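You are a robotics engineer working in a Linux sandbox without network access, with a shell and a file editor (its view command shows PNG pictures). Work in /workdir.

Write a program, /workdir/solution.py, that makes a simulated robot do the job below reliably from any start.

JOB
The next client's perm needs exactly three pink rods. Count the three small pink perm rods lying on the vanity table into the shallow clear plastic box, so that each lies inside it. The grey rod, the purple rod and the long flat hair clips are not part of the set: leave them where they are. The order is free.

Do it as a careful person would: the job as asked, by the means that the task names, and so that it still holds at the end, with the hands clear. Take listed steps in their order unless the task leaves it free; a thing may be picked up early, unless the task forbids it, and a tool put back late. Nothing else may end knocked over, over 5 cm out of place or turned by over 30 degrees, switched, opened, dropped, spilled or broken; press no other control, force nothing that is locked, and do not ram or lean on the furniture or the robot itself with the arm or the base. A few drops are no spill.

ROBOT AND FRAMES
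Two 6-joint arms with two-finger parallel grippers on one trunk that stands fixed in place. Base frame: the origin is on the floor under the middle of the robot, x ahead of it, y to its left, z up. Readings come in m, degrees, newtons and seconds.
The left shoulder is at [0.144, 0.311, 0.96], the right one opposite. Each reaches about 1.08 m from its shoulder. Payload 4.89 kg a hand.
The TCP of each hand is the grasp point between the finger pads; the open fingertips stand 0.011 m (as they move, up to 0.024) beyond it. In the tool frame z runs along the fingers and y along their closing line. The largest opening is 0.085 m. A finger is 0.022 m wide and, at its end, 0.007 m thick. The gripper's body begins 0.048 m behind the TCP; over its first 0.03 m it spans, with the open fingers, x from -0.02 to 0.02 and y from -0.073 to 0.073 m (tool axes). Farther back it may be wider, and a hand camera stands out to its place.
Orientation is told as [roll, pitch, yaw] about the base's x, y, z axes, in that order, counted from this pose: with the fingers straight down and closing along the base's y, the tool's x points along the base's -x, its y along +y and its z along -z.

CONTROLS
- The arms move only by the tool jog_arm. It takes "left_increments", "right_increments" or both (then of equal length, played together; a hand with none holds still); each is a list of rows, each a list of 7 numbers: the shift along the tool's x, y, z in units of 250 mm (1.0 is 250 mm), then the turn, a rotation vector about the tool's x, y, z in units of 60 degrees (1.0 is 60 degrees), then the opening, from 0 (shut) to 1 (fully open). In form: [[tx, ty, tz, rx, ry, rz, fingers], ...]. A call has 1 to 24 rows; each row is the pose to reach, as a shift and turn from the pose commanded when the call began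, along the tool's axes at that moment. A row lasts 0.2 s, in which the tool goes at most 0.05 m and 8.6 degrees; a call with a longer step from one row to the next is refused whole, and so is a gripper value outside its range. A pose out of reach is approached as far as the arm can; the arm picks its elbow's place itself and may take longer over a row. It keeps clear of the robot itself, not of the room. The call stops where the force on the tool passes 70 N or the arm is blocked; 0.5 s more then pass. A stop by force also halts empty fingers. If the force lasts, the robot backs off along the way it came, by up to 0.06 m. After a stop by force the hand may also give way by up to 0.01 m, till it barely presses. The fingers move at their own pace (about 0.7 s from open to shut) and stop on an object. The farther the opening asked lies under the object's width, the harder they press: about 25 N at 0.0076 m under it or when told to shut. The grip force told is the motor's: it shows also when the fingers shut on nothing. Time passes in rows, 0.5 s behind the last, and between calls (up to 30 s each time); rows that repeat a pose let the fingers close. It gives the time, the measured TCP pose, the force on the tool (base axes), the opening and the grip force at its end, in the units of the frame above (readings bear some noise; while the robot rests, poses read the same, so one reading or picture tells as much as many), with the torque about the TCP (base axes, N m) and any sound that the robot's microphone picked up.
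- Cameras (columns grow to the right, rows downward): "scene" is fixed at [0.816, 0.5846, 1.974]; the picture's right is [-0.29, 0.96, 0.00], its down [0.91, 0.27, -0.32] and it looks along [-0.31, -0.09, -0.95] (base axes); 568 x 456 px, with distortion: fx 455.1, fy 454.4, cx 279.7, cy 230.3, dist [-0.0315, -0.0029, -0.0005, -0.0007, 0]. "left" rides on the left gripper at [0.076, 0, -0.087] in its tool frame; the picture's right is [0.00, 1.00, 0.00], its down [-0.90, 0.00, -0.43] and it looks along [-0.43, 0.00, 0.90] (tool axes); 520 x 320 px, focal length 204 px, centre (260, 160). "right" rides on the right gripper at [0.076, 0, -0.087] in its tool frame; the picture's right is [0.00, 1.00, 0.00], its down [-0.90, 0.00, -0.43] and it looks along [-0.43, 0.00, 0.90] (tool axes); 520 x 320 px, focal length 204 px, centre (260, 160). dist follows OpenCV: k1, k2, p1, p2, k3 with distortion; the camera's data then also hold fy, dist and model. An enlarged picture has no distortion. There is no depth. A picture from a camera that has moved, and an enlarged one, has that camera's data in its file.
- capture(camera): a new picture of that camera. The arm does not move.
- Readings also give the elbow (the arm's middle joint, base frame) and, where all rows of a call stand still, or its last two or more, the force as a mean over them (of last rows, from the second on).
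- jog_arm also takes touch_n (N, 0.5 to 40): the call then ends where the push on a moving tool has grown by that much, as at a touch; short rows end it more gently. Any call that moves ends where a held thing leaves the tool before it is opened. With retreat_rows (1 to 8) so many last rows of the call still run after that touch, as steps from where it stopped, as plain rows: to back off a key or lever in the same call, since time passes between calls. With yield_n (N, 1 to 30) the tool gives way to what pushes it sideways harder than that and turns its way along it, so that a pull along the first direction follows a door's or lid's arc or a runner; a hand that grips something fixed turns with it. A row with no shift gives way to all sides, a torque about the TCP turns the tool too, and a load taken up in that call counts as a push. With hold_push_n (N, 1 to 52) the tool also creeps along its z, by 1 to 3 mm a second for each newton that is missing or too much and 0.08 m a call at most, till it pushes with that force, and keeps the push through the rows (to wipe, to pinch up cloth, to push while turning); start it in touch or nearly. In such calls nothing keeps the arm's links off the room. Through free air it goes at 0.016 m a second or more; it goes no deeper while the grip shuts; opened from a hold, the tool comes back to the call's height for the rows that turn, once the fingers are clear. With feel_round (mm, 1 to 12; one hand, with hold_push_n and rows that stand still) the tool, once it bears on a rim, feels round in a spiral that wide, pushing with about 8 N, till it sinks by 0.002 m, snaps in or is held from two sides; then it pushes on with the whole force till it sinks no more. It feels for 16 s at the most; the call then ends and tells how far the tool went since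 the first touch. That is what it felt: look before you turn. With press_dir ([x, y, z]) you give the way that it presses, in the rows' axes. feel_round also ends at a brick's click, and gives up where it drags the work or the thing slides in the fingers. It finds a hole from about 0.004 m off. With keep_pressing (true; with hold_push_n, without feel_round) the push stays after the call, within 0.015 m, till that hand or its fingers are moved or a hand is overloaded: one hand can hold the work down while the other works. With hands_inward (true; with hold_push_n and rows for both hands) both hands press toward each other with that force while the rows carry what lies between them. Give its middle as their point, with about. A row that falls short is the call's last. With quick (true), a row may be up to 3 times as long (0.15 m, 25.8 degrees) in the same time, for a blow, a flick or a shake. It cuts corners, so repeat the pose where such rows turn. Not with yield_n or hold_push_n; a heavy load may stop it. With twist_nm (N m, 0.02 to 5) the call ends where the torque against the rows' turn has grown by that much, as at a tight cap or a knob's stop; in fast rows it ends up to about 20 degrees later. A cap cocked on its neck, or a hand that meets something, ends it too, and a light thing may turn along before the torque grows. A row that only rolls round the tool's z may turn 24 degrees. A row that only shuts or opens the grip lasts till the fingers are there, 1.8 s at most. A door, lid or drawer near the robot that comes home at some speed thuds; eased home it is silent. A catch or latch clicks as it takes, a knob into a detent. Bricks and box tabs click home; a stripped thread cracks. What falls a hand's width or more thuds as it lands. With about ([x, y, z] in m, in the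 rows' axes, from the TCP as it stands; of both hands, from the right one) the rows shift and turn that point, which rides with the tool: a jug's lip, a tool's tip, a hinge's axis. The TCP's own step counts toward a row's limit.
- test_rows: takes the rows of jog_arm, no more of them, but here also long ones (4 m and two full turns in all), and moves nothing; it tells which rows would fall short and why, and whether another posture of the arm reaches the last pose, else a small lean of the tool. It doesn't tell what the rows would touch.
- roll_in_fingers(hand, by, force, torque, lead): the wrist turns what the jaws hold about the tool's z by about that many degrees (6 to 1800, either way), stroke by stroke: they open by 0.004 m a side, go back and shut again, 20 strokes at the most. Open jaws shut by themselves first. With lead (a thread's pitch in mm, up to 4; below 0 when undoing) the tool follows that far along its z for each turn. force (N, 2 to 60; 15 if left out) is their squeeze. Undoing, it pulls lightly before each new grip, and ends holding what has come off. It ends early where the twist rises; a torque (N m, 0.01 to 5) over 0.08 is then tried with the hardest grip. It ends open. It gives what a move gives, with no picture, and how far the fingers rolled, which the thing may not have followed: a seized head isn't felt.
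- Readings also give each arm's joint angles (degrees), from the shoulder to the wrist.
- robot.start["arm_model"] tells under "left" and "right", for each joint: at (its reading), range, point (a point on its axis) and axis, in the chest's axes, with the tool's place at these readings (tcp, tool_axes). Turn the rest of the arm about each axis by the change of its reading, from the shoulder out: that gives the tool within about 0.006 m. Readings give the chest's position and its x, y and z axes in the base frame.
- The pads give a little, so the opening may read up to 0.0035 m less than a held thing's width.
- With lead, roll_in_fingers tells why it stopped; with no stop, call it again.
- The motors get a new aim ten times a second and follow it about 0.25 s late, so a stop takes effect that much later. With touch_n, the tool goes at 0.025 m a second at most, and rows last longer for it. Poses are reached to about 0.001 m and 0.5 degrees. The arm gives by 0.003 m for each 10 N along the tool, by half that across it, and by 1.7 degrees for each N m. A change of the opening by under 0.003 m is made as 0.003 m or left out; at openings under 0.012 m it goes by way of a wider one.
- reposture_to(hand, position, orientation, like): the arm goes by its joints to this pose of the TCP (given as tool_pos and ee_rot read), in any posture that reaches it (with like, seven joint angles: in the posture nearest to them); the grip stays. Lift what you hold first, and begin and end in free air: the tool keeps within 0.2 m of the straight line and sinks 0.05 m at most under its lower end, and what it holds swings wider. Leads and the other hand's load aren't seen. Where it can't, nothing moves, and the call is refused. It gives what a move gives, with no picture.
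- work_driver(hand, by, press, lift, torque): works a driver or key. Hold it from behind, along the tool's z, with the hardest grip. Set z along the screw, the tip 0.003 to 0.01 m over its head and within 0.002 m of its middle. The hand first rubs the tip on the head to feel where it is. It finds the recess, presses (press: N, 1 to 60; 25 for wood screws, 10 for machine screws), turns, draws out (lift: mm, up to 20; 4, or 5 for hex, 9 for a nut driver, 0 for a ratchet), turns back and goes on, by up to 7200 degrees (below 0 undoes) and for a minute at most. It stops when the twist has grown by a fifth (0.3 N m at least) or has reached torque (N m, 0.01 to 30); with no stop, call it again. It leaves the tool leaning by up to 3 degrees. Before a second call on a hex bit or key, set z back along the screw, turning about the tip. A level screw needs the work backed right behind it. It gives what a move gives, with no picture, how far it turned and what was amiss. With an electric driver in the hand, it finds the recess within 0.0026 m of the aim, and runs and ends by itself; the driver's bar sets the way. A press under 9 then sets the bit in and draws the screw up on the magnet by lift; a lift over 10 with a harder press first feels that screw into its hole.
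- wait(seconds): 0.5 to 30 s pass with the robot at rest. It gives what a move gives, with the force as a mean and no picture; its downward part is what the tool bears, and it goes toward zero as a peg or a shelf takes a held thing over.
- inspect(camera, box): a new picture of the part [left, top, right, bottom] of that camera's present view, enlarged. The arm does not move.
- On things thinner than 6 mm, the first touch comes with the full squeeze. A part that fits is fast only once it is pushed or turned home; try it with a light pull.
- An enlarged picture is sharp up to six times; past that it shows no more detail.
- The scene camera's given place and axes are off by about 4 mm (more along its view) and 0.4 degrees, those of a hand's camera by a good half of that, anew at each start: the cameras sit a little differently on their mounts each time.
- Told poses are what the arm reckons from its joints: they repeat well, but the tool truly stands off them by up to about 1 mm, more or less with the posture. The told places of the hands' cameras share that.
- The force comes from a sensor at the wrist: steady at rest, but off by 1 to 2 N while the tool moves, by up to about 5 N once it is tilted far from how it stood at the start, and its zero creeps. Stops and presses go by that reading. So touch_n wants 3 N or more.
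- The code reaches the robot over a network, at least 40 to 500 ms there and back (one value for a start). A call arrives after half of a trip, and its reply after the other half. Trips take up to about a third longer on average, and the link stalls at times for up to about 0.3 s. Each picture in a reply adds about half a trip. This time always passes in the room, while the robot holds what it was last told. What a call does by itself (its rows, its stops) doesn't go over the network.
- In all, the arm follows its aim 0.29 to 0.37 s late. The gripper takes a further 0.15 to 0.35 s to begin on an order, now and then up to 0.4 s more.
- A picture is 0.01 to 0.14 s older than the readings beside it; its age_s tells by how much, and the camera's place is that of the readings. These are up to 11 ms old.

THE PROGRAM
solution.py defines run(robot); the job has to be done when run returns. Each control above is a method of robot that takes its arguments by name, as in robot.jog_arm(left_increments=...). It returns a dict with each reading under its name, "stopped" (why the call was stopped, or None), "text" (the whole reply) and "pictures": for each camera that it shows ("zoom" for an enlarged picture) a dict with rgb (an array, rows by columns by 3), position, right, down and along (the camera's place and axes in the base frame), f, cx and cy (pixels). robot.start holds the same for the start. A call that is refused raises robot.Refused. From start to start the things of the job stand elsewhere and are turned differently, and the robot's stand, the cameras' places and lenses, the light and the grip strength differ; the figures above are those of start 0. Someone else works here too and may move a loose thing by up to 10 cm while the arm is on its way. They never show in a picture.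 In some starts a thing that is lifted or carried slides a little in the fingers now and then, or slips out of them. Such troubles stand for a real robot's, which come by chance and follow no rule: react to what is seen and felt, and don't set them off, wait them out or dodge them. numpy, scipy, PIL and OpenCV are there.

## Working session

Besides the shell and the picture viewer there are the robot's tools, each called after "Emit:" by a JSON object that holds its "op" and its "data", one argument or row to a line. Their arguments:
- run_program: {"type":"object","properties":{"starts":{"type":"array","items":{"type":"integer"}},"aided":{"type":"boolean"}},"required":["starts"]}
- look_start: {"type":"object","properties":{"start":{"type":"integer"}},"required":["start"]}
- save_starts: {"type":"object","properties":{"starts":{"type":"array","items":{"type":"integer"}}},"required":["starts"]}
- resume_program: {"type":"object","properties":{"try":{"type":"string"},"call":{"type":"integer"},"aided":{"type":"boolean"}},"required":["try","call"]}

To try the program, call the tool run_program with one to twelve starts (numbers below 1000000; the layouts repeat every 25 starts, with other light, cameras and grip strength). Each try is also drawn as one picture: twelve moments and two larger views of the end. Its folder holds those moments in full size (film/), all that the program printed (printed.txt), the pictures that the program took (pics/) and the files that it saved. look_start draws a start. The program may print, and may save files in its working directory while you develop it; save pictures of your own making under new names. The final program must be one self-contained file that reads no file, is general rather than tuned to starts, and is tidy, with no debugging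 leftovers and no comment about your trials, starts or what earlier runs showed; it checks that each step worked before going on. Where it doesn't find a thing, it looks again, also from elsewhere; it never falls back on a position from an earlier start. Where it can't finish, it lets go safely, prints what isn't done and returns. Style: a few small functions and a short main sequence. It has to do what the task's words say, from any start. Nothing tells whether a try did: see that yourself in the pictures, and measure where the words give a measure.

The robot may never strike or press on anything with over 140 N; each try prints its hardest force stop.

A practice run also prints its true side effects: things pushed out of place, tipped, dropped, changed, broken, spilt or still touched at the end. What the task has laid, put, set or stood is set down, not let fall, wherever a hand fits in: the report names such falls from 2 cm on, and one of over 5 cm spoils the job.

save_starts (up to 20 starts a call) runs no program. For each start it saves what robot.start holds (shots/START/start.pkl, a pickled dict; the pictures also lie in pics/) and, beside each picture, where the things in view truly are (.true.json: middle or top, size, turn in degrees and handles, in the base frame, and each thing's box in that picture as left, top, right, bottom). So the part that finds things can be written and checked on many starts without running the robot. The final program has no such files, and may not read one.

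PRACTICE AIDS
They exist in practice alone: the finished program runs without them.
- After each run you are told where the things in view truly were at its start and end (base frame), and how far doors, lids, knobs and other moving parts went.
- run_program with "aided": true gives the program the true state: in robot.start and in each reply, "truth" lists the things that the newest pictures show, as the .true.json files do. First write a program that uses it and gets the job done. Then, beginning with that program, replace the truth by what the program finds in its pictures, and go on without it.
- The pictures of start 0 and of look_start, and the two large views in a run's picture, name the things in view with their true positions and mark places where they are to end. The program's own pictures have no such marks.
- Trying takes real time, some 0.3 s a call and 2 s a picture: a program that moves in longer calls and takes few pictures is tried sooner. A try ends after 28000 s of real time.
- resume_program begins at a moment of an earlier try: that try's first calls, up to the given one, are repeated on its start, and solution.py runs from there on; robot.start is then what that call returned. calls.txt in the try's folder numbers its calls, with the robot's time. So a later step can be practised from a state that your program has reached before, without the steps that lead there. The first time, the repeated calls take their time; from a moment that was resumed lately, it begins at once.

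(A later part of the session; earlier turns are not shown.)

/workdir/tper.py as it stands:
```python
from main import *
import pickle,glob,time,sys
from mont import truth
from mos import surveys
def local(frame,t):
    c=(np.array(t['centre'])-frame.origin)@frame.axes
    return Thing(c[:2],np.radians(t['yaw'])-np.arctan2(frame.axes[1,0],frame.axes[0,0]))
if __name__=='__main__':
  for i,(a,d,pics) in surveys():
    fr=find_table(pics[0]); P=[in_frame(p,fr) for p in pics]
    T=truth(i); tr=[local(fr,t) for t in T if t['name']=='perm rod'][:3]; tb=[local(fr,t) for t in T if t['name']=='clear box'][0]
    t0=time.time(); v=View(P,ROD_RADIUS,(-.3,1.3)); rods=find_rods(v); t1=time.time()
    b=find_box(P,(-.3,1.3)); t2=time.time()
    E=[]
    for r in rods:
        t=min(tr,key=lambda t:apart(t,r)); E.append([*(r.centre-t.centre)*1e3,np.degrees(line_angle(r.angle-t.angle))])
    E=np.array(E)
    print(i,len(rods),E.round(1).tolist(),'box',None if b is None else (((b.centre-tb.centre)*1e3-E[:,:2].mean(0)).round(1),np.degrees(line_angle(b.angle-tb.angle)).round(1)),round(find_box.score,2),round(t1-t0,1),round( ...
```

```bash
cd /workdir && ls && wc -l main.py && cat main.py | head -420
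```

```text
core.py
dev.py
edge.py
edge2.py
exp.py
g.py
gx.py
lay.py
main.py
mont.py
mos.py
part2.py
pics
prof.py
rim.py
runs
shots
solution.py
start0
tbox.py
tile.py
tper.py
tplan.py
794 main.py
"""Count the three pink perm rods into the clear box.

Each round: survey the table with the scene camera, plan a grasp and a spot in the box,
check both from close by with the hand's camera, and move one rod. The last survey is
the proof that three rods lie in the box.

Places are in the table's frame: the origin lies on the front edge of the top, x runs
toward the mirror, y along the edge and z up. Units are metres and radians.
"""
from collections import namedtuple
from copy import copy
from itertools import product

import cv2
import numpy as np
from scipy.spatial.transform import Rotation

RODS_WANTED = 3
MAX_ROUNDS = 14

TABLE_HEIGHT = 0.82
CABINET_DEPTH = 0.16        # the cabinets at the table's ends, with their doors, begin here
CLUTTER_DEPTH = 0.225       # boxes, pots and bottles line the back of the table from here on
LANE_DEPTH = 0.08           # rods travel along this line, clear of the edge and the clutter
ROD_LENGTH, ROD_RADIUS, CLIP_LENGTH = 0.08, 0.007, 0.10
BOX_HALF, BOX_HEIGHT, BOX_FLOOR = np.array([0.0985, 0.0585]), 0.035, 0.002

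FULL_OPENING = 0.085
TIP_GAP = 0.0015            # kept between the fingertips and what is under them
HOVER = 0.046               # height of fingertips and carried rod over the table
MIN_SLACK = 0.003           # the arm is never stretched to within this of its full reach
MAX_ROLL = np.radians(171)

CELL = 0.0015               # cell size of the views from above
DEPTHS = np.arange(-0.15, 0.32, CELL)
UP = np.array([0.0, 0.0, 1.0])
DOWN = np.diag([-1.0, 1.0, -1.0])

Thing = namedtuple("Thing", "centre angle")
Frame = namedtuple("Frame", "origin axes")
Grasp = namedtuple("Grasp", "skew roll max_roll turn offset width opening cost")
Survey = namedtuple("Survey", "view box inside outside")


# ---------------------------------------------------------------- geometry

def unit(v):
    return v / np.linalg.norm(v, axis=-1, keepdims=True)


def dot(a, b):
    return (a * b).sum(-1)


def spin(axis, angle):
    """Rotation matrices about the x, y or z axis, for an array of angles."""
    vectors = np.multiply.outer(angle, np.eye(3)["xyz".index(axis)])
    return Rotation.from_rotvec(vectors.reshape(-1, 3)).as_matrix().reshape(vectors.shape + (3,))


def line_angle(angle):
    """An angle between two undirected lines, brought into -90 to 90 degrees."""
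    return (angle + np.pi / 2) % np.pi - np.pi / 2


def to_local(thing, points):
    return (points - thing.centre) @ spin("z", thing.angle)[:2, :2]


def from_local(thing, points):
    return thing.centre + points @ spin("z", thing.angle)[:2, :2].T


def outline(thing, half):
    return from_local(thing, np.array([[1, 1], [1, -1], [-1, -1], [-1, 1]]) * half)


def apart(a, b):
    return np.linalg.norm(a.centre - b.centre)


def lies_in(box, rod):
    ends = to_local(box, outline(rod, [ROD_LENGTH / 2, 0]))
    return (abs(ends) < BOX_HALF + 0.002).all() and (abs(ends.mean(0)) < BOX_HALF - 0.003).all()


# ---------------------------------------------------------------- pictures

def project(picture, points):
    rays = points - picture["position"]
    depth = np.maximum(rays @ picture["along"], 1e-3)
    x, y = rays @ picture["right"] / depth, rays @ picture["down"] / depth
    k1, k2, p1, p2, k3 = picture.get("dist", np.zeros(5))
    r = np.minimum(x * x + y * y, 2.0)
    gain = 1 + r * (k1 + r * (k2 + r * k3))
    u = x * gain + 2 * p1 * x * y + p2 * (r + 2 * x * x)
    v = y * gain + 2 * p2 * x * y + p1 * (r + 2 * y * y)
    return np.stack([picture["f"] * u + picture["cx"],
                     picture.get("fy", picture["f"]) * v + picture["cy"]], -1)


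def sample(picture, points):
    """The colours seen at a grid of points; NaN where the picture does not show them."""
    pixels = project(picture, points).astype(np.float32) - 0.5
    return cv2.remap(picture["rgb"].astype(np.float32), pixels[..., 0], pixels[..., 1],
                     cv2.INTER_LINEAR, borderValue=(np.nan,) * 3)


def in_frame(picture, frame):
    axes = {key: picture[key] @ frame.axes for key in ("right", "down", "along")}
    return {**picture, **axes, "position": (picture["position"] - frame.origin) @ frame.axes}


def disc(diameter):
    return cv2.getStructuringElement(cv2.MORPH_ELLIPSE, (int(diameter / CELL) | 1,) * 2)


class View:
    """One camera's pictures redrawn from straight above on a level plane.

    Brightness, redness and blueness are logarithms relative to the bare table, which
    takes out exposure and colour cast.
    """

    def __init__(self, pictures, height, span):
        self.eye = pictures[0]["position"]
        self.xy = np.dstack(np.meshgrid(DEPTHS, np.arange(*span, CELL), indexing="ij"))
        self.x, self.y = self.xy[..., 0], self.xy[..., 1]
        points = np.dstack([self.xy, np.full_like(self.x, height)])
        rgb = np.full(points.shape, np.nan, np.float32)
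        for picture in pictures:
            part = sample(picture, points)
            rgb = np.where(np.isnan(part), rgb, part)
        self.seen = ~np.isnan(rgb[..., 0])
        logs = np.log(np.nan_to_num(rgb) + 15)
        strip = logs[self.seen & (self.x > 0.02) & (self.x < CABINET_DEPTH)]
        if len(strip):
            logs -= np.median(strip[strip[:, 2] >= np.percentile(strip[:, 2], 30)], axis=0)
        logs *= self.seen[..., None]
        self.bright = logs.mean(2)
        self.red = cv2.GaussianBlur(logs[..., 0] - logs[..., 1], (0, 0), 0.7)
        self.blue = cv2.GaussianBlur(logs[..., 2] - logs[..., 1], (0, 0), 0.7)
        grey = self.seen & (abs(self.red) < 0.1) & (abs(self.blue) < 0.13) & (self.bright > -0.7)
        labels = cv2.connectedComponents(cv2.morphologyEx(grey.astype(np.uint8), cv2.MORPH_OPEN, disc(0.004)))[1]
        self.bare = grey & np.isin(labels, labels[(labels > 0) & (self.x < CABINET_DEPTH)])
        self.pink = (self.red > 0.1) & (self.blue > -0.02) & (self.blue < 0.95 * self.red)

    def shifted(self, shift):
        view = copy(self)
        view.xy = self.xy + shift
        view.x, view.y = view.xy[..., 0], view.xy[..., 1]
        return view

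    def within(self, thing, half):
        return (abs(to_local(thing, self.xy)) < half).all(2)


# ---------------------------------------------------------------- finding things

def find_table(picture):
    """The table's frame, from the longest straight step up to a pale grey top, or None."""
    depth, side = np.meshgrid(np.arange(0.15, 1.0, 0.004), np.arange(-1.3, 1.3, 0.015), indexing="ij")

    def best_edge(angle):
        rgb = sample(picture, np.dstack([depth, side, 0 * depth + TABLE_HEIGHT]) @ spin("z", angle).T)
        pale = rgb[..., 2] - np.ptp(rgb, axis=2)
        steps = [pale[k:len(pale) - 34 + k] - pale[:-34] for k in (4, 10, 18, 26, 34)]
        step = np.clip(np.minimum(steps[0], np.median(steps[1:], axis=0)), -20, 60)
        score = np.convolve(np.nansum(step, axis=1), np.ones(3), "same")
        return score.max(), angle, depth[score.argmax() + 2, 0]

    rough = max(map(best_edge, np.radians(np.arange(-90, 90, 1.5))))[1]
    score, angle, distance = max(map(best_edge, rough + np.radians(np.arange(-1.25, 1.3, 0.25))))
    axes = spin("z", angle)
    return Frame(axes @ [distance, 0, TABLE_HEIGHT], axes) if score > 4500 else None


def fit_bar(pink, xy, eye):
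    """The rod or the longer clip that best explains the pink cells: (thing, length, is_rod)."""
    steps = np.arange(-40, 41) * CELL
    cells = np.dstack(np.meshgrid(steps, steps, indexing="ij"))
    slant = (xy[pink].mean(0) - eye[:2]) / eye[2]
    fits = []
    for angle in np.radians(np.arange(0, 180, 4)):
        along, across = abs(to_local(Thing(0, angle), cells)).transpose(2, 0, 1)
        stretch = abs(slant @ [np.cos(angle), np.sin(angle)]) * ROD_RADIUS
        for length, is_rod in ((ROD_LENGTH + 2 * stretch, True), (CLIP_LENGTH + stretch, False)):
            core = np.clip(np.minimum(0.004 - across, length / 2 - along) / CELL + 0.5, 0, 1)
            flank = (along < length / 2) & (across > 0.01) & (across < 0.015)
            score = cv2.filter2D(pink.astype(np.float32), -1, 2 * core - flank,
                                 borderType=cv2.BORDER_CONSTANT) - core.sum()
            fits.append((score.max(), angle, score.argmax(), length, is_rod))
    _, angle, cell, length, is_rod = max(fits)
    bar = Thing(xy.reshape(-1, 2)[cell], angle)
    for _ in range(2):
        own = xy[pink & (abs(to_local(bar, xy)) < [length / 2 + 0.005, 0.0105]).all(2)]
        if len(own) > 20:
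            axis = np.linalg.eigh(np.cov(own.T))[1][:, 1]
            bar = Thing(own.mean(0), np.arctan2(axis[1], axis[0]))
    return bar, length, is_rod


def find_rods(view):
    """The pink rods: pink bars of a rod's length that lie, wholly in sight, on the bare table."""
    count, labels, stats, _ = cv2.connectedComponentsWithStats(view.pink.astype(np.uint8))
    least = 0.5 * ROD_LENGTH * ROD_RADIUS * 2 / CELL ** 2
    rods = []
    for label in np.flatnonzero(stats[1:, cv2.CC_STAT_AREA] > least) + 1:
        left, top, width, height = stats[label, :4]
        crop = np.s_[top:top + height, left:left + width]
        pink, xy = labels[crop] == label, view.xy[crop]
        for _ in range(5):
            if pink.sum() < least:
                break
            bar, length, is_rod = fit_bar(pink, xy, view.eye)
            pink &= (abs(to_local(bar, xy)) > [length / 2 + 0.002, 0.009]).any(2)
            if is_rod and looks_like_rod(view, bar, length):
                rods.append(bar)
    return rods


def looks_like_rod(view, bar, length):
    if not -0.06 < bar.centre[0] < DEPTHS[-1] - 0.05:
        return False
    core = view.within(bar, [length / 2 - 0.003, 0.003])
    ring = view.within(bar, [length / 2 + 0.02, 0.025]) & ~view.within(bar, [length / 2 + 0.004, 0.012])
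    in_sight = view.seen[view.within(bar, [length / 2 + 0.005, 0.003])].all()
    return in_sight and view.pink[core].mean() > 0.8 and view.bare[ring & view.seen].mean() > 0.3


def bright_lines(view):
    """A function of a direction: how clearly each cell lies on a thin bright line across it."""
    smooth = cv2.GaussianBlur(view.bright, (0, 0), SIG)
    xx, xy, yy = (cv2.Sobel(smooth, cv2.CV_32F, dx, 2 - dx, scale=0.25) for dx in (0, 1, 2))
    valid = cv2.erode((view.seen & ~view.pink).astype(np.uint8), disc(0.008)) > 0
    noise = NZ * np.median(np.append(abs(xx[valid & view.bare]), 0)) + 0.001

    def evidence(normal):
        c, s = np.cos(normal), np.sin(normal)
        ridge = -(c * c * xx + 2 * c * s * xy + s * s * yy)
        return ((np.clip(ridge / (abs(ridge) + noise), -0.3, 1) - 0.1) * valid).astype(np.float32)

    return evidence

SIG,NZ,WF,INS=1.0,2.5,0.4,0.003
def find_box(pictures, span):
    """The box whose rim and floor best match thin bright lines in the pictures, or None."""
    rim, floor = View(pictures, BOX_HEIGHT, span), View(pictures, BOX_FLOOR, span)
    levels = (bright_lines(rim), BOX_HALF, 1.0), (bright_lines(floor), BOX_HALF - INS, WF)
    steps = np.arange(-78, 79) * CELL
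    cells = np.dstack(np.meshgrid(steps, steps, indexing="ij"))
    possible = (rim.x > -0.005) & (rim.x < CLUTTER_DEPTH - 0.02)

    def best_fit(angle):
        local, score = abs(to_local(Thing(0, angle), cells)), 0
        for (evidence, half, weight), side in product(levels, (0, 1)):
            line = np.exp(-0.5 * ((local[..., side] - half[side]) / 0.0009) ** 2)
            line *= local[..., 1 - side] < half[1 - side] - 0.006
            score = score + cv2.filter2D(evidence(angle + side * np.pi / 2), -1,
                                         weight * line / (2 * line.sum()), borderType=cv2.BORDER_CONSTANT)
        score = np.where(possible, score, -1)
        find_box.map=score
        return score.max(), angle, score.argmax()

    rough = sorted(map(best_fit, np.radians(np.arange(0, 180, 2.5))))[-2:]
    score, angle, cell = max(best_fit(fit[1] + step) for fit in rough
                             for step in np.radians([-1, -0.5, 0, 0.5, 1]))
    find_box.score = score; find_box.fit=best_fit; find_box.xy=rim.xy
    return Thing(rim.xy.reshape(-1, 2)[cell], angle) if score > 0.15 else None


# ---------------------------------------------------------------- the hand and the arms

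def tip_reach(opening):
    """How far the fingertips stand beyond the TCP; they swing forward as they close."""
    return 0.024 - 0.057 + np.sqrt(0.057 ** 2 - (opening / 2 - 0.006) ** 2)


def fingertips(opening):
    """The lowest corners of both fingers, in the tool's frame."""
    return np.array([[x, side * (opening / 2 + out), tip_reach(opening) - back]
                     for x, side, (out, back) in product((-0.011, 0.011), (-1, 1), ((0.007, 0), (0.014, 0.007)))])


def finger_balls(opening, side):
    """One finger and its linkage as rows of x, y, z, radius in the tool's frame."""
    y, z = opening / 2, tip_reach(opening)
    pad = [[x, y + out, z - back, radius] for x in (-0.006, 0.006)
           for out, back, radius in ((0.004, 0.004, 0.005), (0.007, 0.014, 0.007), (0.007, 0.028, 0.007))]
    knuckle = np.array([0, y + 0.024, z - 0.049, 0.009])
    crank = np.array([0, 0.058 + 0.07 * opening, -0.07 - 0.24 * opening, 0.009])
    linkage = [[0, y + 0.008, z - 0.045, 0.014], knuckle, (knuckle + crank) / 2, crank, [0, 0.02, -0.075, 0.021]]
    return np.array(pad + linkage) * [1, side, 1, 1]


BODY_BALLS = np.array([[0, 0, -0.135, 0.045], [0, 0, -0.18, 0.042], [0, 0, -0.242, 0.055],
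                       [-0.043, 0, -0.1, 0.024], [0.082, 0, -0.1, 0.021]])
ROD_BALLS = np.array([[x, 0, 0, ROD_RADIUS] for x in np.linspace(-0.036, 0.036, 7)])


def hand_balls(*openings):
    return np.vstack([BODY_BALLS] + [finger_balls(g, side) for g in openings for side in (-1, 1)])


def placed(balls, position, rotation):
    """Balls carried to an array of poses."""
    centres = position[..., None, :] + balls[:, :3] @ np.swapaxes(rotation, -1, -2)
    return np.concatenate([centres, np.broadcast_to(balls[:, 3:], centres.shape[:-1] + (1,))], -1)


def hide(picture, balls):
    """Blank out the outline of a group of balls in a picture."""
    corners = balls[:, None, :3] + balls[:, None, 3:] * np.array(list(product((-1, 1), repeat=3)))
    pixels = project(picture, corners.reshape(-1, 3)).clip(-5000, 5000).astype(np.int32)
    mask = cv2.fillConvexPoly(np.zeros(picture["rgb"].shape[:2], np.uint8), cv2.convexHull(pixels), 1)
    return {**picture, "rgb": np.where(mask[..., None] > 0, np.nan, picture["rgb"])}


def finger_offset(picture, position, rotation, opening):
    """How far the fingers seem to stand off the tool's middle: the camera's sideways error."""
    shifts = np.arange(-0.005, 0.005, 0.0002)
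    across = opening / 2 + np.arange(-0.004, 0.018, 0.0002)
    along = tip_reach(opening) - np.arange(0.008, 0.03, 0.001)

    def edges(side, shift):
        y, z = np.meshgrid(side * across + shift, along)
        points = position + np.dstack([0 * y + 0.011, y, z]) @ rotation.T
        return np.diff(np.median(np.nan_to_num(sample(picture, points)).mean(2), axis=0))

    return shifts[np.argmax([edges(-1, shift) @ edges(1, shift) for shift in shifts])]


class Arm:
    """One arm: its geometry, its moves and its camera. Poses are a position and a rotation."""

    def __init__(self, robot, name, frame):
        self.robot, self.name, self.frame, self.state = robot, name, frame, robot.start
        model = robot.start["arm_model"][name]
        point, axis = np.array(model["point"]), np.array(model["axis"])
        self.base = (point[0] + robot.start["chest position"] - frame.origin) @ frame.axes
        self.offset = (point[5] - point[0]) @ axis[1]
        self.length = np.linalg.norm(np.cross(point[3:5] - point[[1, 3]], axis[1]), axis=1).sum()
        self.wrist = abs((point[6] - point[5]) @ axis[5])
        self.tool = abs((model["tcp"] - point[5]) @ axis[6])
        self.opening = FULL_OPENING
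        position, rotation = self.pose()
        self.home = self.base + 0.3 * unit((position - self.base) * [1, 1, 0]) + 0.16 * UP, rotation

    def read(self, key):
        return np.array(self.state[f"{self.name}_{key}"])

    def pose(self):
        rotation = Rotation.from_euler("xyz", self.read("ee_rot"), degrees=True).as_matrix() @ DOWN
        return (self.read("tool_pos") - self.frame.origin) @ self.frame.axes, self.frame.axes.T @ rotation

    def links(self, position, pointing):
        """The way from the shoulder to the forearm's end, and the wrist link's direction."""
        wrist = position - self.tool * pointing - self.base
        radius = np.maximum(np.hypot(wrist[..., 0], wrist[..., 1]), abs(self.offset))
        heading = np.arctan2(wrist[..., 1], wrist[..., 0]) - np.arcsin(self.offset / radius)
        side = np.stack([-np.sin(heading), np.cos(heading), 0 * heading], -1)
        out = unit(np.cross(pointing, side))
        return wrist - self.wrist * out - self.offset * side, out

    def slack(self, position, pointing):
        return self.length - np.linalg.norm(self.links(position, pointing)[0], axis=-1)

    def roll(self, position, rotation):
        out = self.links(position, rotation[..., 2])[1]
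        return np.arctan2(-dot(rotation[..., 1], out), -dot(rotation[..., 0], out))

    def forearm_balls(self, position, rotation):
        span = self.links(position, rotation[..., 2])[0][..., None, :]
        centres = self.base + span * [[1, 1, 1], [0.8, 0.8, 1], [0.6, 0.6, 1]]
        return np.concatenate([centres, np.full(centres.shape[:-1] + (1,), 0.07)], -1)

    def strain(self, position, rotation):
        """The cost of poses near the end of the reach or of the wrist's roll; infinite beyond."""
        slack, roll = self.slack(position, rotation[..., 2]), abs(self.roll(position, rotation))
        cost = (np.maximum(0.025 - slack, 0) / 0.01) ** 2 + 0.5 * (roll / MAX_ROLL) ** 2
        return np.where((slack > MIN_SLACK) & (roll < MAX_ROLL), cost, np.inf)

    def drawn_in(self, position, pointing, slack):
        """Positions pulled toward the shoulder just far enough to leave that much slack."""
        for _ in range(4):
            short = np.maximum(slack - self.slack(position, pointing), 0)
            position = position - short[..., None] * unit((position - self.base) * [1, 1, 0])
        return position

    def follow(self, positions, rotations, **guard):
        """Run along a finely sampled path; False if a touch, a block or a slip ended it."""
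        turns = Rotation.from_matrix(np.swapaxes(rotations[:-1], 1, 2) @ rotations[1:]).magnitude()
        rows = np.cumsum(np.maximum(np.linalg.norm(np.diff(positions, axis=0), axis=1) / 0.035, turns / 0.12))
        marks = np.append(np.arange(0.4, rows[-1] - 0.3, 1), np.maximum(rows[-1] - [0.3, 0, 0], 0))
        picks = np.searchsorted(rows, marks) + 1
        for part in np.array_split(picks, (len(picks) + 23) // 24):
            position, rotation = self.pose()
            shifts = (positions[part] - position) @ rotation / 0.25
            turns = Rotation.from_matrix(rotation.T @ rotations[part]).as_rotvec(degrees=True) / 60
            if not self.jog(np.hstack([shifts, turns]), **guard):
                return False
        return np.linalg.norm(self.pose()[0] - positions[-1]) < 0.01

    def jog(self, rows, **guard):
        rows = [[*map(float, row), float(self.opening / FULL_OPENING)] for row in rows]
        self.state = self.robot.jog_arm(**{f"{self.name}_increments": rows}, **guard)
        return not self.state["stopped"]

    def move(self, position, rotation, **guard):
        """Go straight to a pose, rolling the wrist the way that keeps it within its range."""
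        start, turned = self.pose()
        t = np.linspace(0, 1, 400)[:, None]
        pointing = unit(turned[:, 2] + t * (rotation[:, 2] - turned[:, 2]))
        positions = self.drawn_in(start + t * (position - start), pointing, MIN_SLACK / 2)
        roll = (1 - t) * self.roll(start, turned) + t * self.roll(position, rotation)
        out = self.links(positions, pointing)[1]
        x = -np.cos(roll) * out - np.sin(roll) * np.cross(out, pointing)
        return self.follow(positions, np.stack([x, np.cross(pointing, x), pointing], -1), **guard)

    def grip(self, opening):
```

```bash
cd /workdir && cat main.py | tail -n +421; cat dev.py tplan.py mos.py tile.py
```

```text
        self.opening = opening
        self.jog(np.zeros((1, 6)))

    def rise(self):
        """Lift the fingertips to the hovering height."""
        position, rotation = self.pose()
        lowest = position[2] + (fingertips(self.read("opening")) @ rotation[2]).min()
        return lowest > HOVER - 0.005 or self.move(position + (HOVER - lowest) * UP, rotation)

    def gate(self, position, rotation):
        """The place in front of the table's edge by which a pose over the table is entered."""
        gate = np.array([min(position[0] - 0.05, -0.03), position[1], max(position[2], 0.2)])
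        return self.drawn_in(gate, rotation[:, 2], 0.02), rotation

    def enter(self, position, rotation):
        return self.move(*self.gate(position, rotation)) and self.move(position, rotation)

    def park(self):
        """Withdraw the empty hand from the table and from the scene camera's line of sight."""
        position, rotation = self.pose()
        if position[2] < 0.22 and not (self.rise() and self.move(*self.gate(*self.pose()))):
            return False
        return self.move(*self.home)

    def look(self):
        """A picture of the hand's camera, trued up on the fingers and with them blanked out."""
        picture = in_frame(self.robot.capture(camera=self.name)["pictures"][self.name], self.frame)
        (position, rotation), opening = self.pose(), self.read("opening")
        picture["position"] -= finger_offset(picture, position, rotation, opening) * rotation[:, 1]
        for side in (-1, 1):
            picture = hide(picture, placed(finger_balls(opening, side), position, rotation))
        return picture


# ---------------------------------------------------------------- planning

def rod_poses(places):
    """Poses of a rod's own frame from rows of x, y, z, direction, roll about its axis."""
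    return places[..., :3], spin("z", places[..., 3]) @ spin("x", places[..., 4])


def tool_poses(grasp, places):
    position, rotation = rod_poses(places)
    return position + rotation @ grasp.offset, rotation @ grasp.turn


def make_grasp(skew, pitch, roll, quarter_turns):
    """A grasp in the rod's frame, by its sides (even quarter turns) or by its ends (odd).

    With skew, the closing fingers swing the rod round by that angle.
    """
    by_ends = quarter_turns % 2 == 1
    turn = spin("x", roll) @ spin("y", pitch) @ spin("z", quarter_turns * np.pi / 2) @ DOWN
    width = ROD_LENGTH if by_ends else 2 * ROD_RADIUS
    opening = FULL_OPENING if by_ends else min(0.034 + 0.06 * abs(skew), FULL_OPENING)
    height = TIP_GAP - min((fingertips(g) @ turn[2]).min() for g in (width, (width + opening) / 2, opening))
    pad = np.array([[x, 0, tip_reach(width) - back] for x in np.linspace(-0.011, 0.011, 12)
                    for back in np.linspace(0, 0.012, 7)]) @ turn.T
    touching = np.average(pad, axis=0, weights=np.exp(-((pad[:, 2] + height - ROD_RADIUS) / 0.003) ** 2))
    offset = np.array([-touching[0], -touching[1], height - ROD_RADIUS])
    cost = (np.arccos(-turn[2, 2]) / 0.35) ** 2 + (skew / 0.35) ** 2 + (4 if by_ends else (roll / 0.2) ** 2)
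    return Grasp(skew, roll, 0.9 if by_ends else 0.28, turn, offset, width, opening, cost)


def all_grasps():
    leans = np.radians([0, 8, 15, 21, 27, 32, 36, 40, 44, 48])
    leans = np.append(leans, -leans[1:])
    skews, rolls = np.radians(np.arange(-48, 49, 8)), np.radians([-15, -8, 0, 8, 15])
    sides = [make_grasp(skew, pitch, roll, turns) for skew, pitch, roll, turns in product(skews, leans, rolls, (0, 2))
             if abs(roll) <= 0.28 - 0.4 * abs(skew) or roll == 0]
    return sides + [make_grasp(0.0, 0.0, lean, turns) for lean, turns in product(leans, (1, 3))]


class Obstacles:
    """What the hand must keep clear of, as layers of footprints that each have a height."""

    def __init__(self, view, box, rods, taken):
        self.view = view
        in_box = view.within(box, BOX_HALF + 0.02)
        rough = abs(view.bright - cv2.blur(view.bright, (15, 15))) > 0.1
        things = view.seen & (~view.bare | rough) & (view.x > 0.015) & ~in_box
        things = cv2.morphologyEx(things.astype(np.uint8), cv2.MORPH_CLOSE, disc(0.01))
        bulky = (cv2.morphologyEx(things, cv2.MORPH_OPEN, disc(0.03)) > 0) & (view.x > 0.1)
        low = cv2.morphologyEx(things, cv2.MORPH_OPEN, disc(0.004)) > 0
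        low &= ~view.within(taken, [ROD_LENGTH / 2 + 0.012, ROD_RADIUS + 0.012])
        for rod in rods:
            low |= view.within(rod, [ROD_LENGTH / 2, ROD_RADIUS])
        walls = view.within(box, BOX_HALF + 0.002) & ~view.within(box, BOX_HALF - 0.003)
        self.layers = [(self.distances(low), 0.018, 0.008), (self.distances(walls), BOX_HEIGHT, 0.012),
                       (self.distances(bulky | (view.x > CLUTTER_DEPTH)), 0.09, 0.016),
                       (self.distances(view.x > CLUTTER_DEPTH + 0.03), 0.19, 0.01),
                       (self.distances(self.cabinets(view, box)), 2.0, 0.02)]

    @staticmethod
    def cabinets(view, box):
        """The ground behind the cabinets' front line, from the first orange or unseen stretch outward."""
        suspect = ~view.seen | ((view.red > 0.45) & (view.blue < -0.33))
        suspect = suspect[DEPTHS > CLUTTER_DEPTH + 0.02].mean(0) > 0.5
        y = view.y[0]
        first = y[suspect & (y < box.centre[1] - 0.25)].max(initial=y[0])
        last = y[suspect & (y > box.centre[1] + 0.25)].min(initial=y[-1])
        return (view.x > CABINET_DEPTH) & ((view.y < first + 0.02) | (view.y > last - 0.02))

    @staticmethod
    def distances(mask):
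        outer, inner = (cv2.distanceTransform(m.astype(np.uint8), cv2.DIST_L2, 5) for m in (~mask, mask))
        return np.clip((outer - inner) * CELL, -1, 1)

    def cost(self, balls):
        """Grows as the balls (last two axes) come within each layer's margin."""
        cells = np.rint((balls[..., :2] - self.view.xy[0, 0]) / CELL).astype(int)
        i, j = np.moveaxis(cells.clip(0, np.array(self.view.x.shape) - 1), -1, 0)
        total = 0
        for distances, height, margin in self.layers:
            beside, above = distances[i, j], balls[..., 2] - height
            gap = np.where((beside > 0) & (above > 0), np.hypot(beside, above), np.maximum(beside, above))
            total = total + ((np.clip(margin + balls[..., 3] - gap, 0, 0.05) / 0.005) ** 2).sum(-1)
        return total


def pose_cost(arm, obstacles, balls, position, rotation):
    """The cost of tool poses, with the balls that ride on the tool."""
    balls = np.concatenate([placed(balls, position, rotation), arm.forearm_balls(position, rotation)], -2)
    body = balls[..., :len(BODY_BALLS), :]
    scrapes = (body[..., 2] - body[..., 3] < 0.012).any(-1)
    return np.where(scrapes, np.inf, obstacles.cost(balls) + arm.strain(position, rotation))


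def grasp_place(grasp, rod, height=0.0):
    return np.array([*rod.centre, ROD_RADIUS + height, rod.angle + grasp.skew, 0.0])


def held_rod(grasp):
    """The rod's balls in the tool's frame."""
    return placed(ROD_BALLS, -grasp.turn.T @ grasp.offset, grasp.turn.T)


def release_opening(grasp):
    return min(grasp.width + 0.011, FULL_OPENING)


def at_height(grasp, places, floor):
    """The places, with the rod as low as it and the fingertips can go over that floor."""
    tips = grasp.offset + fingertips(release_opening(grasp)) @ grasp.turn.T
    lowest = np.minimum((spin("x", places[..., 4])[..., 2, :] @ tips.T).min(-1), -ROD_RADIUS)
    return np.concatenate([places[..., :2], (floor - lowest)[..., None], places[..., 3:]], -1)


def carry_path(grasp, start, goal, samples):
    """Places of the rod, level and low, from start to goal by way of the lane."""
    way = goal[1] - start[1]
    via = [LANE_DEPTH, start[1] + np.sign(way) * min(2 * max(LANE_DEPTH - start[0], 0), abs(way) / 2)]
    corners = np.array([start[:2], via if abs(way) > 0.13 else start[:2], goal[:2]])
    run = np.append(0, np.cumsum(np.linalg.norm(np.diff(corners, axis=0), axis=1) + 1e-6))
    t = np.linspace(0, 1, samples)
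    places = start + t[:, None] * (goal - start)
    places[:, :2] = np.transpose([np.interp(t * run[-1], run, corners[:, k]) for k in (0, 1)])
    return at_height(grasp, places, HOVER)


def plan_spot(arm, grasp, start, box, obstacles, noise):
    """The best place in the box for a rod held at start: (cost, place)."""
    rolls = [r for r in np.radians(np.arange(-48, 49, 8)) if abs(grasp.roll + r) < grasp.max_roll]
    directions = start[3] + (box.angle + np.radians(np.arange(0, 360, 15)) - start[3] + np.pi) % (2 * np.pi) - np.pi
    grid = np.array(list(product(np.linspace(-0.06, 0.06, 9), np.linspace(-0.026, 0.026, 5), [0], directions, rolls)))
    ends = abs(grid[:, :2]) + abs(spin("z", grid[:, 3] - box.angle)[:, :2, 0]) * ROD_LENGTH / 2
    places = np.hstack([from_local(box, grid[:, :2]), grid[:, 2:]])[(ends < BOX_HALF - 0.012).all(1)]
    places = at_height(grasp, places, BOX_FLOOR + TIP_GAP)
    position, rotation = tool_poses(grasp, places)
    balls = np.vstack([hand_balls(release_opening(grasp)), held_rod(grasp)])
    costs = (pose_cost(arm, obstacles, balls, position, rotation)
             + 0.5 * (np.arccos(np.clip(-rotation[:, 2, 2], -1, 1)) / 0.35) ** 2
             + (np.maximum(0.045 - places[:, 0], 0) / 0.03) ** 2
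             + ((places[:, 2] - BOX_FLOOR - ROD_RADIUS) / 0.006) ** 2
             + 0.2 * abs(places[:, 3] - start[3]) + 2 * np.linalg.norm(places[:, :2] - start[:2], axis=1)
             + 0.6 * abs(np.sin(2 * (places[:, 3] - box.angle))) + noise(len(places)))
    best = np.inf, None
    for k in np.argsort(costs)[:40]:
        if costs[k] >= best[0]:
            break
        poses = tool_poses(grasp, carry_path(grasp, start, places[k], 25))
        if (abs(np.diff(arm.roll(*poses))) < 1).all():
            total = costs[k] + pose_cost(arm, obstacles, balls, *poses).mean()
            best = min(best, (total, places[k]), key=lambda option: option[0])
    return best


def plan_move(arms, grasps, rod, box, obstacles, noise):
    """The arm and the grasp that take this rod into the box most safely, or None."""
    floor = BOX_FLOOR if lies_in(box, rod) else 0.0
    best = np.inf, None
    for arm in arms:
        costs = noise(len(grasps))
        for k, grasp in enumerate(grasps):
            position, rotation = tool_poses(grasp, grasp_place(grasp, rod, floor))
            costs[k] += grasp.cost + arm.strain(position + HOVER * UP, rotation) / 2
            if costs[k] < best[0]:
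                balls = np.vstack([hand_balls(grasp.opening, (grasp.opening + grasp.width) / 2), held_rod(grasp)])
                costs[k] += pose_cost(arm, obstacles, balls, position, rotation)
        for rank, k in enumerate(np.argsort(costs)[:120]):
            if costs[k] >= best[0] or (rank > 20 and best[1] and best[1][0] is arm):
                break
            start = grasp_place(grasps[k], rod)
            total = costs[k] + plan_spot(arm, grasps[k], start, box, obstacles, noise)[0]
            best = min(best, (total, (arm, grasps[k])), key=lambda option: option[0])
    plan_move.cost = best[0]
    return best[1]


# ---------------------------------------------------------------- the job

class Job:
    def __init__(self, robot, frame):
        self.robot, self.frame = robot, frame
        self.arms = [Arm(robot, name, frame) for name in ("left", "right")]
        self.grasps = all_grasps()
        self.scene_error = np.zeros(2)      # learnt where both cameras have seen the same rod
        self.misses = []                    # where an attempt has failed
        self.random = np.random.default_rng(0)
        reach = [(arm.base[1], np.sqrt(max(1.12 ** 2 - arm.base[0] ** 2, 0))) for arm in self.arms]
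        self.span = min(y - r for y, r in reach), max(y + r for y, r in reach)

    def missed(self, rod):
        return sum(apart(rod, miss) < 0.03 for miss in self.misses)

    def scene_pictures(self, span):
        """The scene camera's picture, and enlarged ones along that stretch of the table."""
        whole = in_frame(self.robot.capture(camera="scene")["pictures"]["scene"], self.frame)
        pictures, size = [whole], whole["rgb"].shape[1::-1]
        for y in np.arange(span[0] + 0.17, span[1] + 0.1, 0.33):
            middle = project(whole, np.array([[0.1, y + step, 0] for step in (-0.13, 0, 0.13)]))
            if ((middle > 0) & (middle < size)).all(1).any():
                corners = project(whole, np.array(list(product((-0.1, 0.28), (y - 0.19, y + 0.19), [0]))))
                part = [int(v) for v in np.clip([corners.min(0), corners.max(0)], 0, size).ravel()]
                pictures.append(in_frame(self.robot.inspect(camera="scene", box=part)["pictures"]["zoom"], self.frame))
        return [{**p, "position": p["position"] - [*self.scene_error, 0]} for p in pictures]

    def hand_pictures(self):
        """Pictures from above all along the table, as far as each arm reaches."""
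        for arm in self.arms:
            arm.opening = FULL_OPENING
            for y in np.arange(*self.span, 0.2):
                position = np.array([0.0, y, 0.24])
                way = position - arm.base
                if way[1] * arm.offset < 0.02 and abs(way[1]) > 0.3 and way[0] < 0.3 and abs(y) > 1:
                    continue
                yield from ()

    def survey(self):
        """Find the box and the pink rods, in it and outside it."""
        pictures = self.scene_pictures(self.span)
        view = View(pictures, ROD_RADIUS, self.span)
        box, rods = find_box(pictures, self.span), find_rods(view)
        inside = [rod for rod in rods if box and lies_in(box, rod)]
        return Survey(view, box, inside, [rod for rod in rods if not (box and lies_in(box, rod))])

    def pick(self, arm, grasp, rod, floor):
        """Check the rod from close by and lift it. Gives the rod as it was found, or None."""
        arm.opening = grasp.opening
        if not arm.enter(*tool_poses(grasp, grasp_place(grasp, rod, HOVER))):
            return None
        near = find_rods(View([arm.look()], ROD_RADIUS, rod.centre[1] + np.array([-0.15, 0.15])))
        seen = min(near, key=lambda other: apart(other, rod), default=None)
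        if seen is None or apart(seen, rod) > 0.028 or abs(line_angle(seen.angle - rod.angle)) > 0.2:
            log("rod not where it was", rod, near)
            return None
        self.scene_error += rod.centre - seen.centre
        seen = Thing(seen.centre, rod.angle + line_angle(seen.angle - rod.angle))
        hover, goal = (tool_poses(grasp, grasp_place(grasp, seen, height)) for height in (0.025, floor))
        if not np.isfinite(arm.strain(*hover) + arm.strain(*goal)) or not arm.move(*hover):
            log("strain")
            return None
        if not arm.move(*goal, touch_n=6) and arm.pose()[0][2] > goal[0][2] + 0.002:
            log("early touch", arm.pose()[0] - goal[0], arm.state["stopped"])
            return None
        error = arm.pose()[0] - goal[0]
        arm.grip(0.0)
        log("grasp", arm.name, "err", error * 1e3, "open", arm.read("opening"), arm.read("force"), "seen", seen)
        if not (self.holds(arm, grasp) and arm.rise() and self.holds(arm, grasp)):
            log("lost at lift", arm.read("opening"), arm.state["stopped"])
            return None
        return seen

    @staticmethod
    def holds(arm, grasp):
        return abs(arm.read("opening") - grasp.width) < 0.006

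    def carry(self, arm, grasp, start, goal):
        return arm.follow(*tool_poses(grasp, carry_path(grasp, start, goal, 400))) and self.holds(arm, grasp)

    def set_down(self, arm, grasp, place):
        """Lower the rod and let go; False, with the rod lifted again, if it meets something early."""
        position, rotation = tool_poses(grasp, place)
        arm.move(position, rotation, touch_n=5)
        log("down", (arm.pose()[0] - position) * 1e3, arm.state["stopped"], arm.read("opening"), arm.read("force"))
        if self.holds(arm, grasp) and arm.pose()[0][2] > position[2] + 0.008:
            arm.move(*tool_poses(grasp, at_height(grasp, place, HOVER)))
            return False
        arm.grip(release_opening(grasp))
        return True

    def deliver(self, arm, grasp, rod, survey, shift, noise):
        """Carry the held rod to the box, check the box from close by and lay the rod in it."""
        origin = place = grasp_place(grasp, rod)
        box = Thing(survey.box.centre + shift, survey.box.angle)
        others = [Thing(other.centre + shift, other.angle) for other in survey.inside]
        view = survey.view.shifted(shift)
        for _ in range(5):
            goal = plan_spot(arm, grasp, place, box, Obstacles(view, box, others, rod), noise)[1]
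            if goal is None:
                break
            if not self.carry(arm, grasp, place, goal):
                log("carry ended", arm.state["stopped"], arm.read("opening"))
                return False
            place, span = goal, box.centre[1] + np.array([-0.26, 0.26])
            picture = hide(arm.look(), placed(held_rod(grasp), *arm.pose()))
            seen = find_box([picture], span)
            log("box", box, seen, find_box.score)
            seen = seen or find_box(self.scene_pictures(span), span)
            if seen is None:
                break
            seen = Thing(seen.centre, box.angle + line_angle(seen.angle - box.angle))
            moved = np.linalg.norm(outline(seen, BOX_HALF) - outline(box, BOX_HALF), axis=1).max()
            if moved < 0.005 and self.set_down(arm, grasp, place):
                return True
            others = [Thing(from_local(seen, to_local(box, other.centre)), other.angle + seen.angle - box.angle)
                      for other in others] if moved > 0.025 else others
            others += find_rods(View([picture], ROD_RADIUS, span))
            box = seen
        if self.carry(arm, grasp, place, origin):
            self.set_down(arm, grasp, origin)
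        return False

    def move_one(self, survey):
        """Move the farthest rod that has given the least trouble; False if none can be moved."""
        for rod in sorted(survey.outside, key=lambda rod: (
                self.missed(rod), -min(np.linalg.norm(rod.centre - arm.base[:2]) for arm in self.arms))):
            def noise(count):
                return self.random.random(count) * 3 * self.missed(rod)

            others = [other for other in survey.inside + survey.outside if other is not rod]
            plan = plan_move(self.arms, self.grasps, rod, survey.box,
                             Obstacles(survey.view, survey.box, others, rod), noise)
            if plan is None:
                continue
            arm, grasp = plan
            log("plan", rod, arm.name, "skew/lean/roll", np.degrees([grasp.skew, np.arccos(-grasp.turn[2, 2]), grasp.roll]), grasp.width, plan_move.cost)
            floor = BOX_FLOOR * (abs(to_local(survey.box, rod.centre)) < BOX_HALF).all()
            held = self.pick(arm, grasp, rod, floor)
            if held is None or not self.deliver(arm, grasp, held, survey, held.centre - rod.centre, noise):
                self.misses.append(rod)
                arm.grip(grasp.opening)
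            return arm.park()
        return False


def run(robot):
    frame = next(filter(None, (find_table(robot.start["pictures"][name]) for name in ("scene", "left", "right"))), None)
    if frame is None:
        print("Not done: the table was not found; no rod was moved.")
        return
    log.frame = frame
    job = Job(robot, frame)
    for arm in job.arms:
        arm.park()
    survey = job.survey()
    for _ in range(MAX_ROUNDS):
        if len(survey.inside) >= RODS_WANTED or survey.box is None or not job.move_one(survey):
            break
        survey = job.survey()
    if len(survey.inside) == RODS_WANTED:
        print("Done: three pink rods lie in the box.")
    else:
        print(f"Not done: {len(survey.inside)} of {RODS_WANTED} pink rods were seen in the box.")


import pickle, traceback
def _fmt(x):
    if isinstance(x,Thing): return f'({x.centre[0]:.3f},{x.centre[1]:.3f},{np.degrees(line_angle(x.angle)):.0f})'
    if isinstance(x,list): return '['+' '.join(map(_fmt,x))+']'
    if isinstance(x,np.ndarray) and x.ndim: return '['+' '.join(f'{v:.1f}' for v in x.ravel())+']'
    if isinstance(x,(float,np.floating,np.ndarray)): return f'{float(x):.4g}'
    return str(x)[:150]
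def log(*a):
    with open('log.txt','a') as f: f.write(f'[{len(log.calls)}] '+' '.join(map(_fmt,a))+'\n')
log.calls=[]
class _Rec:
    def __init__(s,r): s.r=r; s.start=r.start; s.Refused=r.Refused
    def __getattr__(s,n):
        def f(**k):
            o=getattr(s.r,n)(**k); log.calls.append((n,k,o))
            if o.get('stopped'): log('STOP',n,o['stopped'])
            if 'sound' in o.get('text','') or 'heard' in o.get('text',''): log('SOUND',[l for l in o['text'].split('\n') if 'sound' in l or 'heard' in l])
            return o
        return f
_run=run
def run(robot):
    try: _run(_Rec(robot))
    finally: pickle.dump((robot.start,log.calls),open('rec.pkl','wb'))
import main,sys
from tper import *
from mont import load
class Fake:
    def __init__(s,st): s.start=st
for i,(a,d,pics) in surveys():
    fr=find_table(pics[0]); P=[in_frame(p,fr) for p in pics]
    job=Job(Fake(load(i)),fr)
    v=View(P,ROD_RADIUS,job.span); rods=find_rods(v); tb=local(fr,[t for t in truth(i) if t['name']=='clear box'][0])
    for r in rods:
        t=time.time(); ob=Obstacles(v,tb,[o for o in rods if o is not r],r)
        arm,g=plan_move(job.arms,job.grasps,r,tb,ob,np.zeros)
        c,pl=plan_spot(arm,g,grasp_place(g,r),tb,ob,np.zeros)
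        p,R=tool_poses(g,grasp_place(g,r))
        print(i,r.centre.round(2),round(np.degrees(line_angle(r.angle))),arm.name,np.degrees([g.skew,np.arccos(-g.turn[2,2]),g.roll,arm.roll(p,R)]).round(),g.width,'slack %.3f cost %.1f spot %.1f'%(arm.slack(p,R[:,2]),plan_move.cost,c),to_local(tb,pl[:2]).round(3),np.degrees([line_angle(pl[3]-tb.angle),pl[4]]).round(),round(time.time()-t,1))
from core import *
from tile import tile
import glob
from mont import truth
PX=.0015
def surveys():
    for f in sorted(glob.glob('runs/008_start*/survey.pkl')):
        yield int(f.split('start')[1].split('/')[0]),pickle.load(open(f,'rb'))
def grid(a,d,z,s0,s1):
    U,V=np.meshgrid(np.arange(-.1,.3,PX),np.arange(s0,s1,PX),indexing='ij')
    return np.dstack([np.cos(a)*(U+d)-np.sin(a)*V,np.sin(a)*(U+d)+np.cos(a)*V,0*U+z])
if __name__=='__main__':
  ims=[]
  for i,(a,d,pics) in surveys():
    G=grid(a,d,.827,.05,1.1); im=sample(pics[0],G)
    for p in pics[1:]:
        s=sample(p,G); im=np.where(np.isnan(s),im,s)
    ims.append(np.nan_to_num(im).astype(np.uint8)[:,:,::-1].copy()); cv2.putText(ims[-1],f'{i} {len(pics)}',(5,20),0,.7,(0,255,0))
  tile(ims[:12],3,'pics/t.png')
import sys,cv2,numpy as np
def tile(ims,n,out):
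    h=max(i.shape[0] for i in ims);w=max(i.shape[1] for i in ims)
    ims=[cv2.copyMakeBorder(i,0,h-i.shape[0],0,w-i.shape[1],0) for i in ims]
    while len(ims)%n: ims.append(ims[0]*0)
    cv2.imwrite(out,np.vstack([np.hstack(ims[i:i+n]) for i in range(0,len(ims),n)]))
if __name__=='__main__': tile([cv2.imread(f) for f in sys.argv[3:]],int(sys.argv[2]),sys.argv[1])
```

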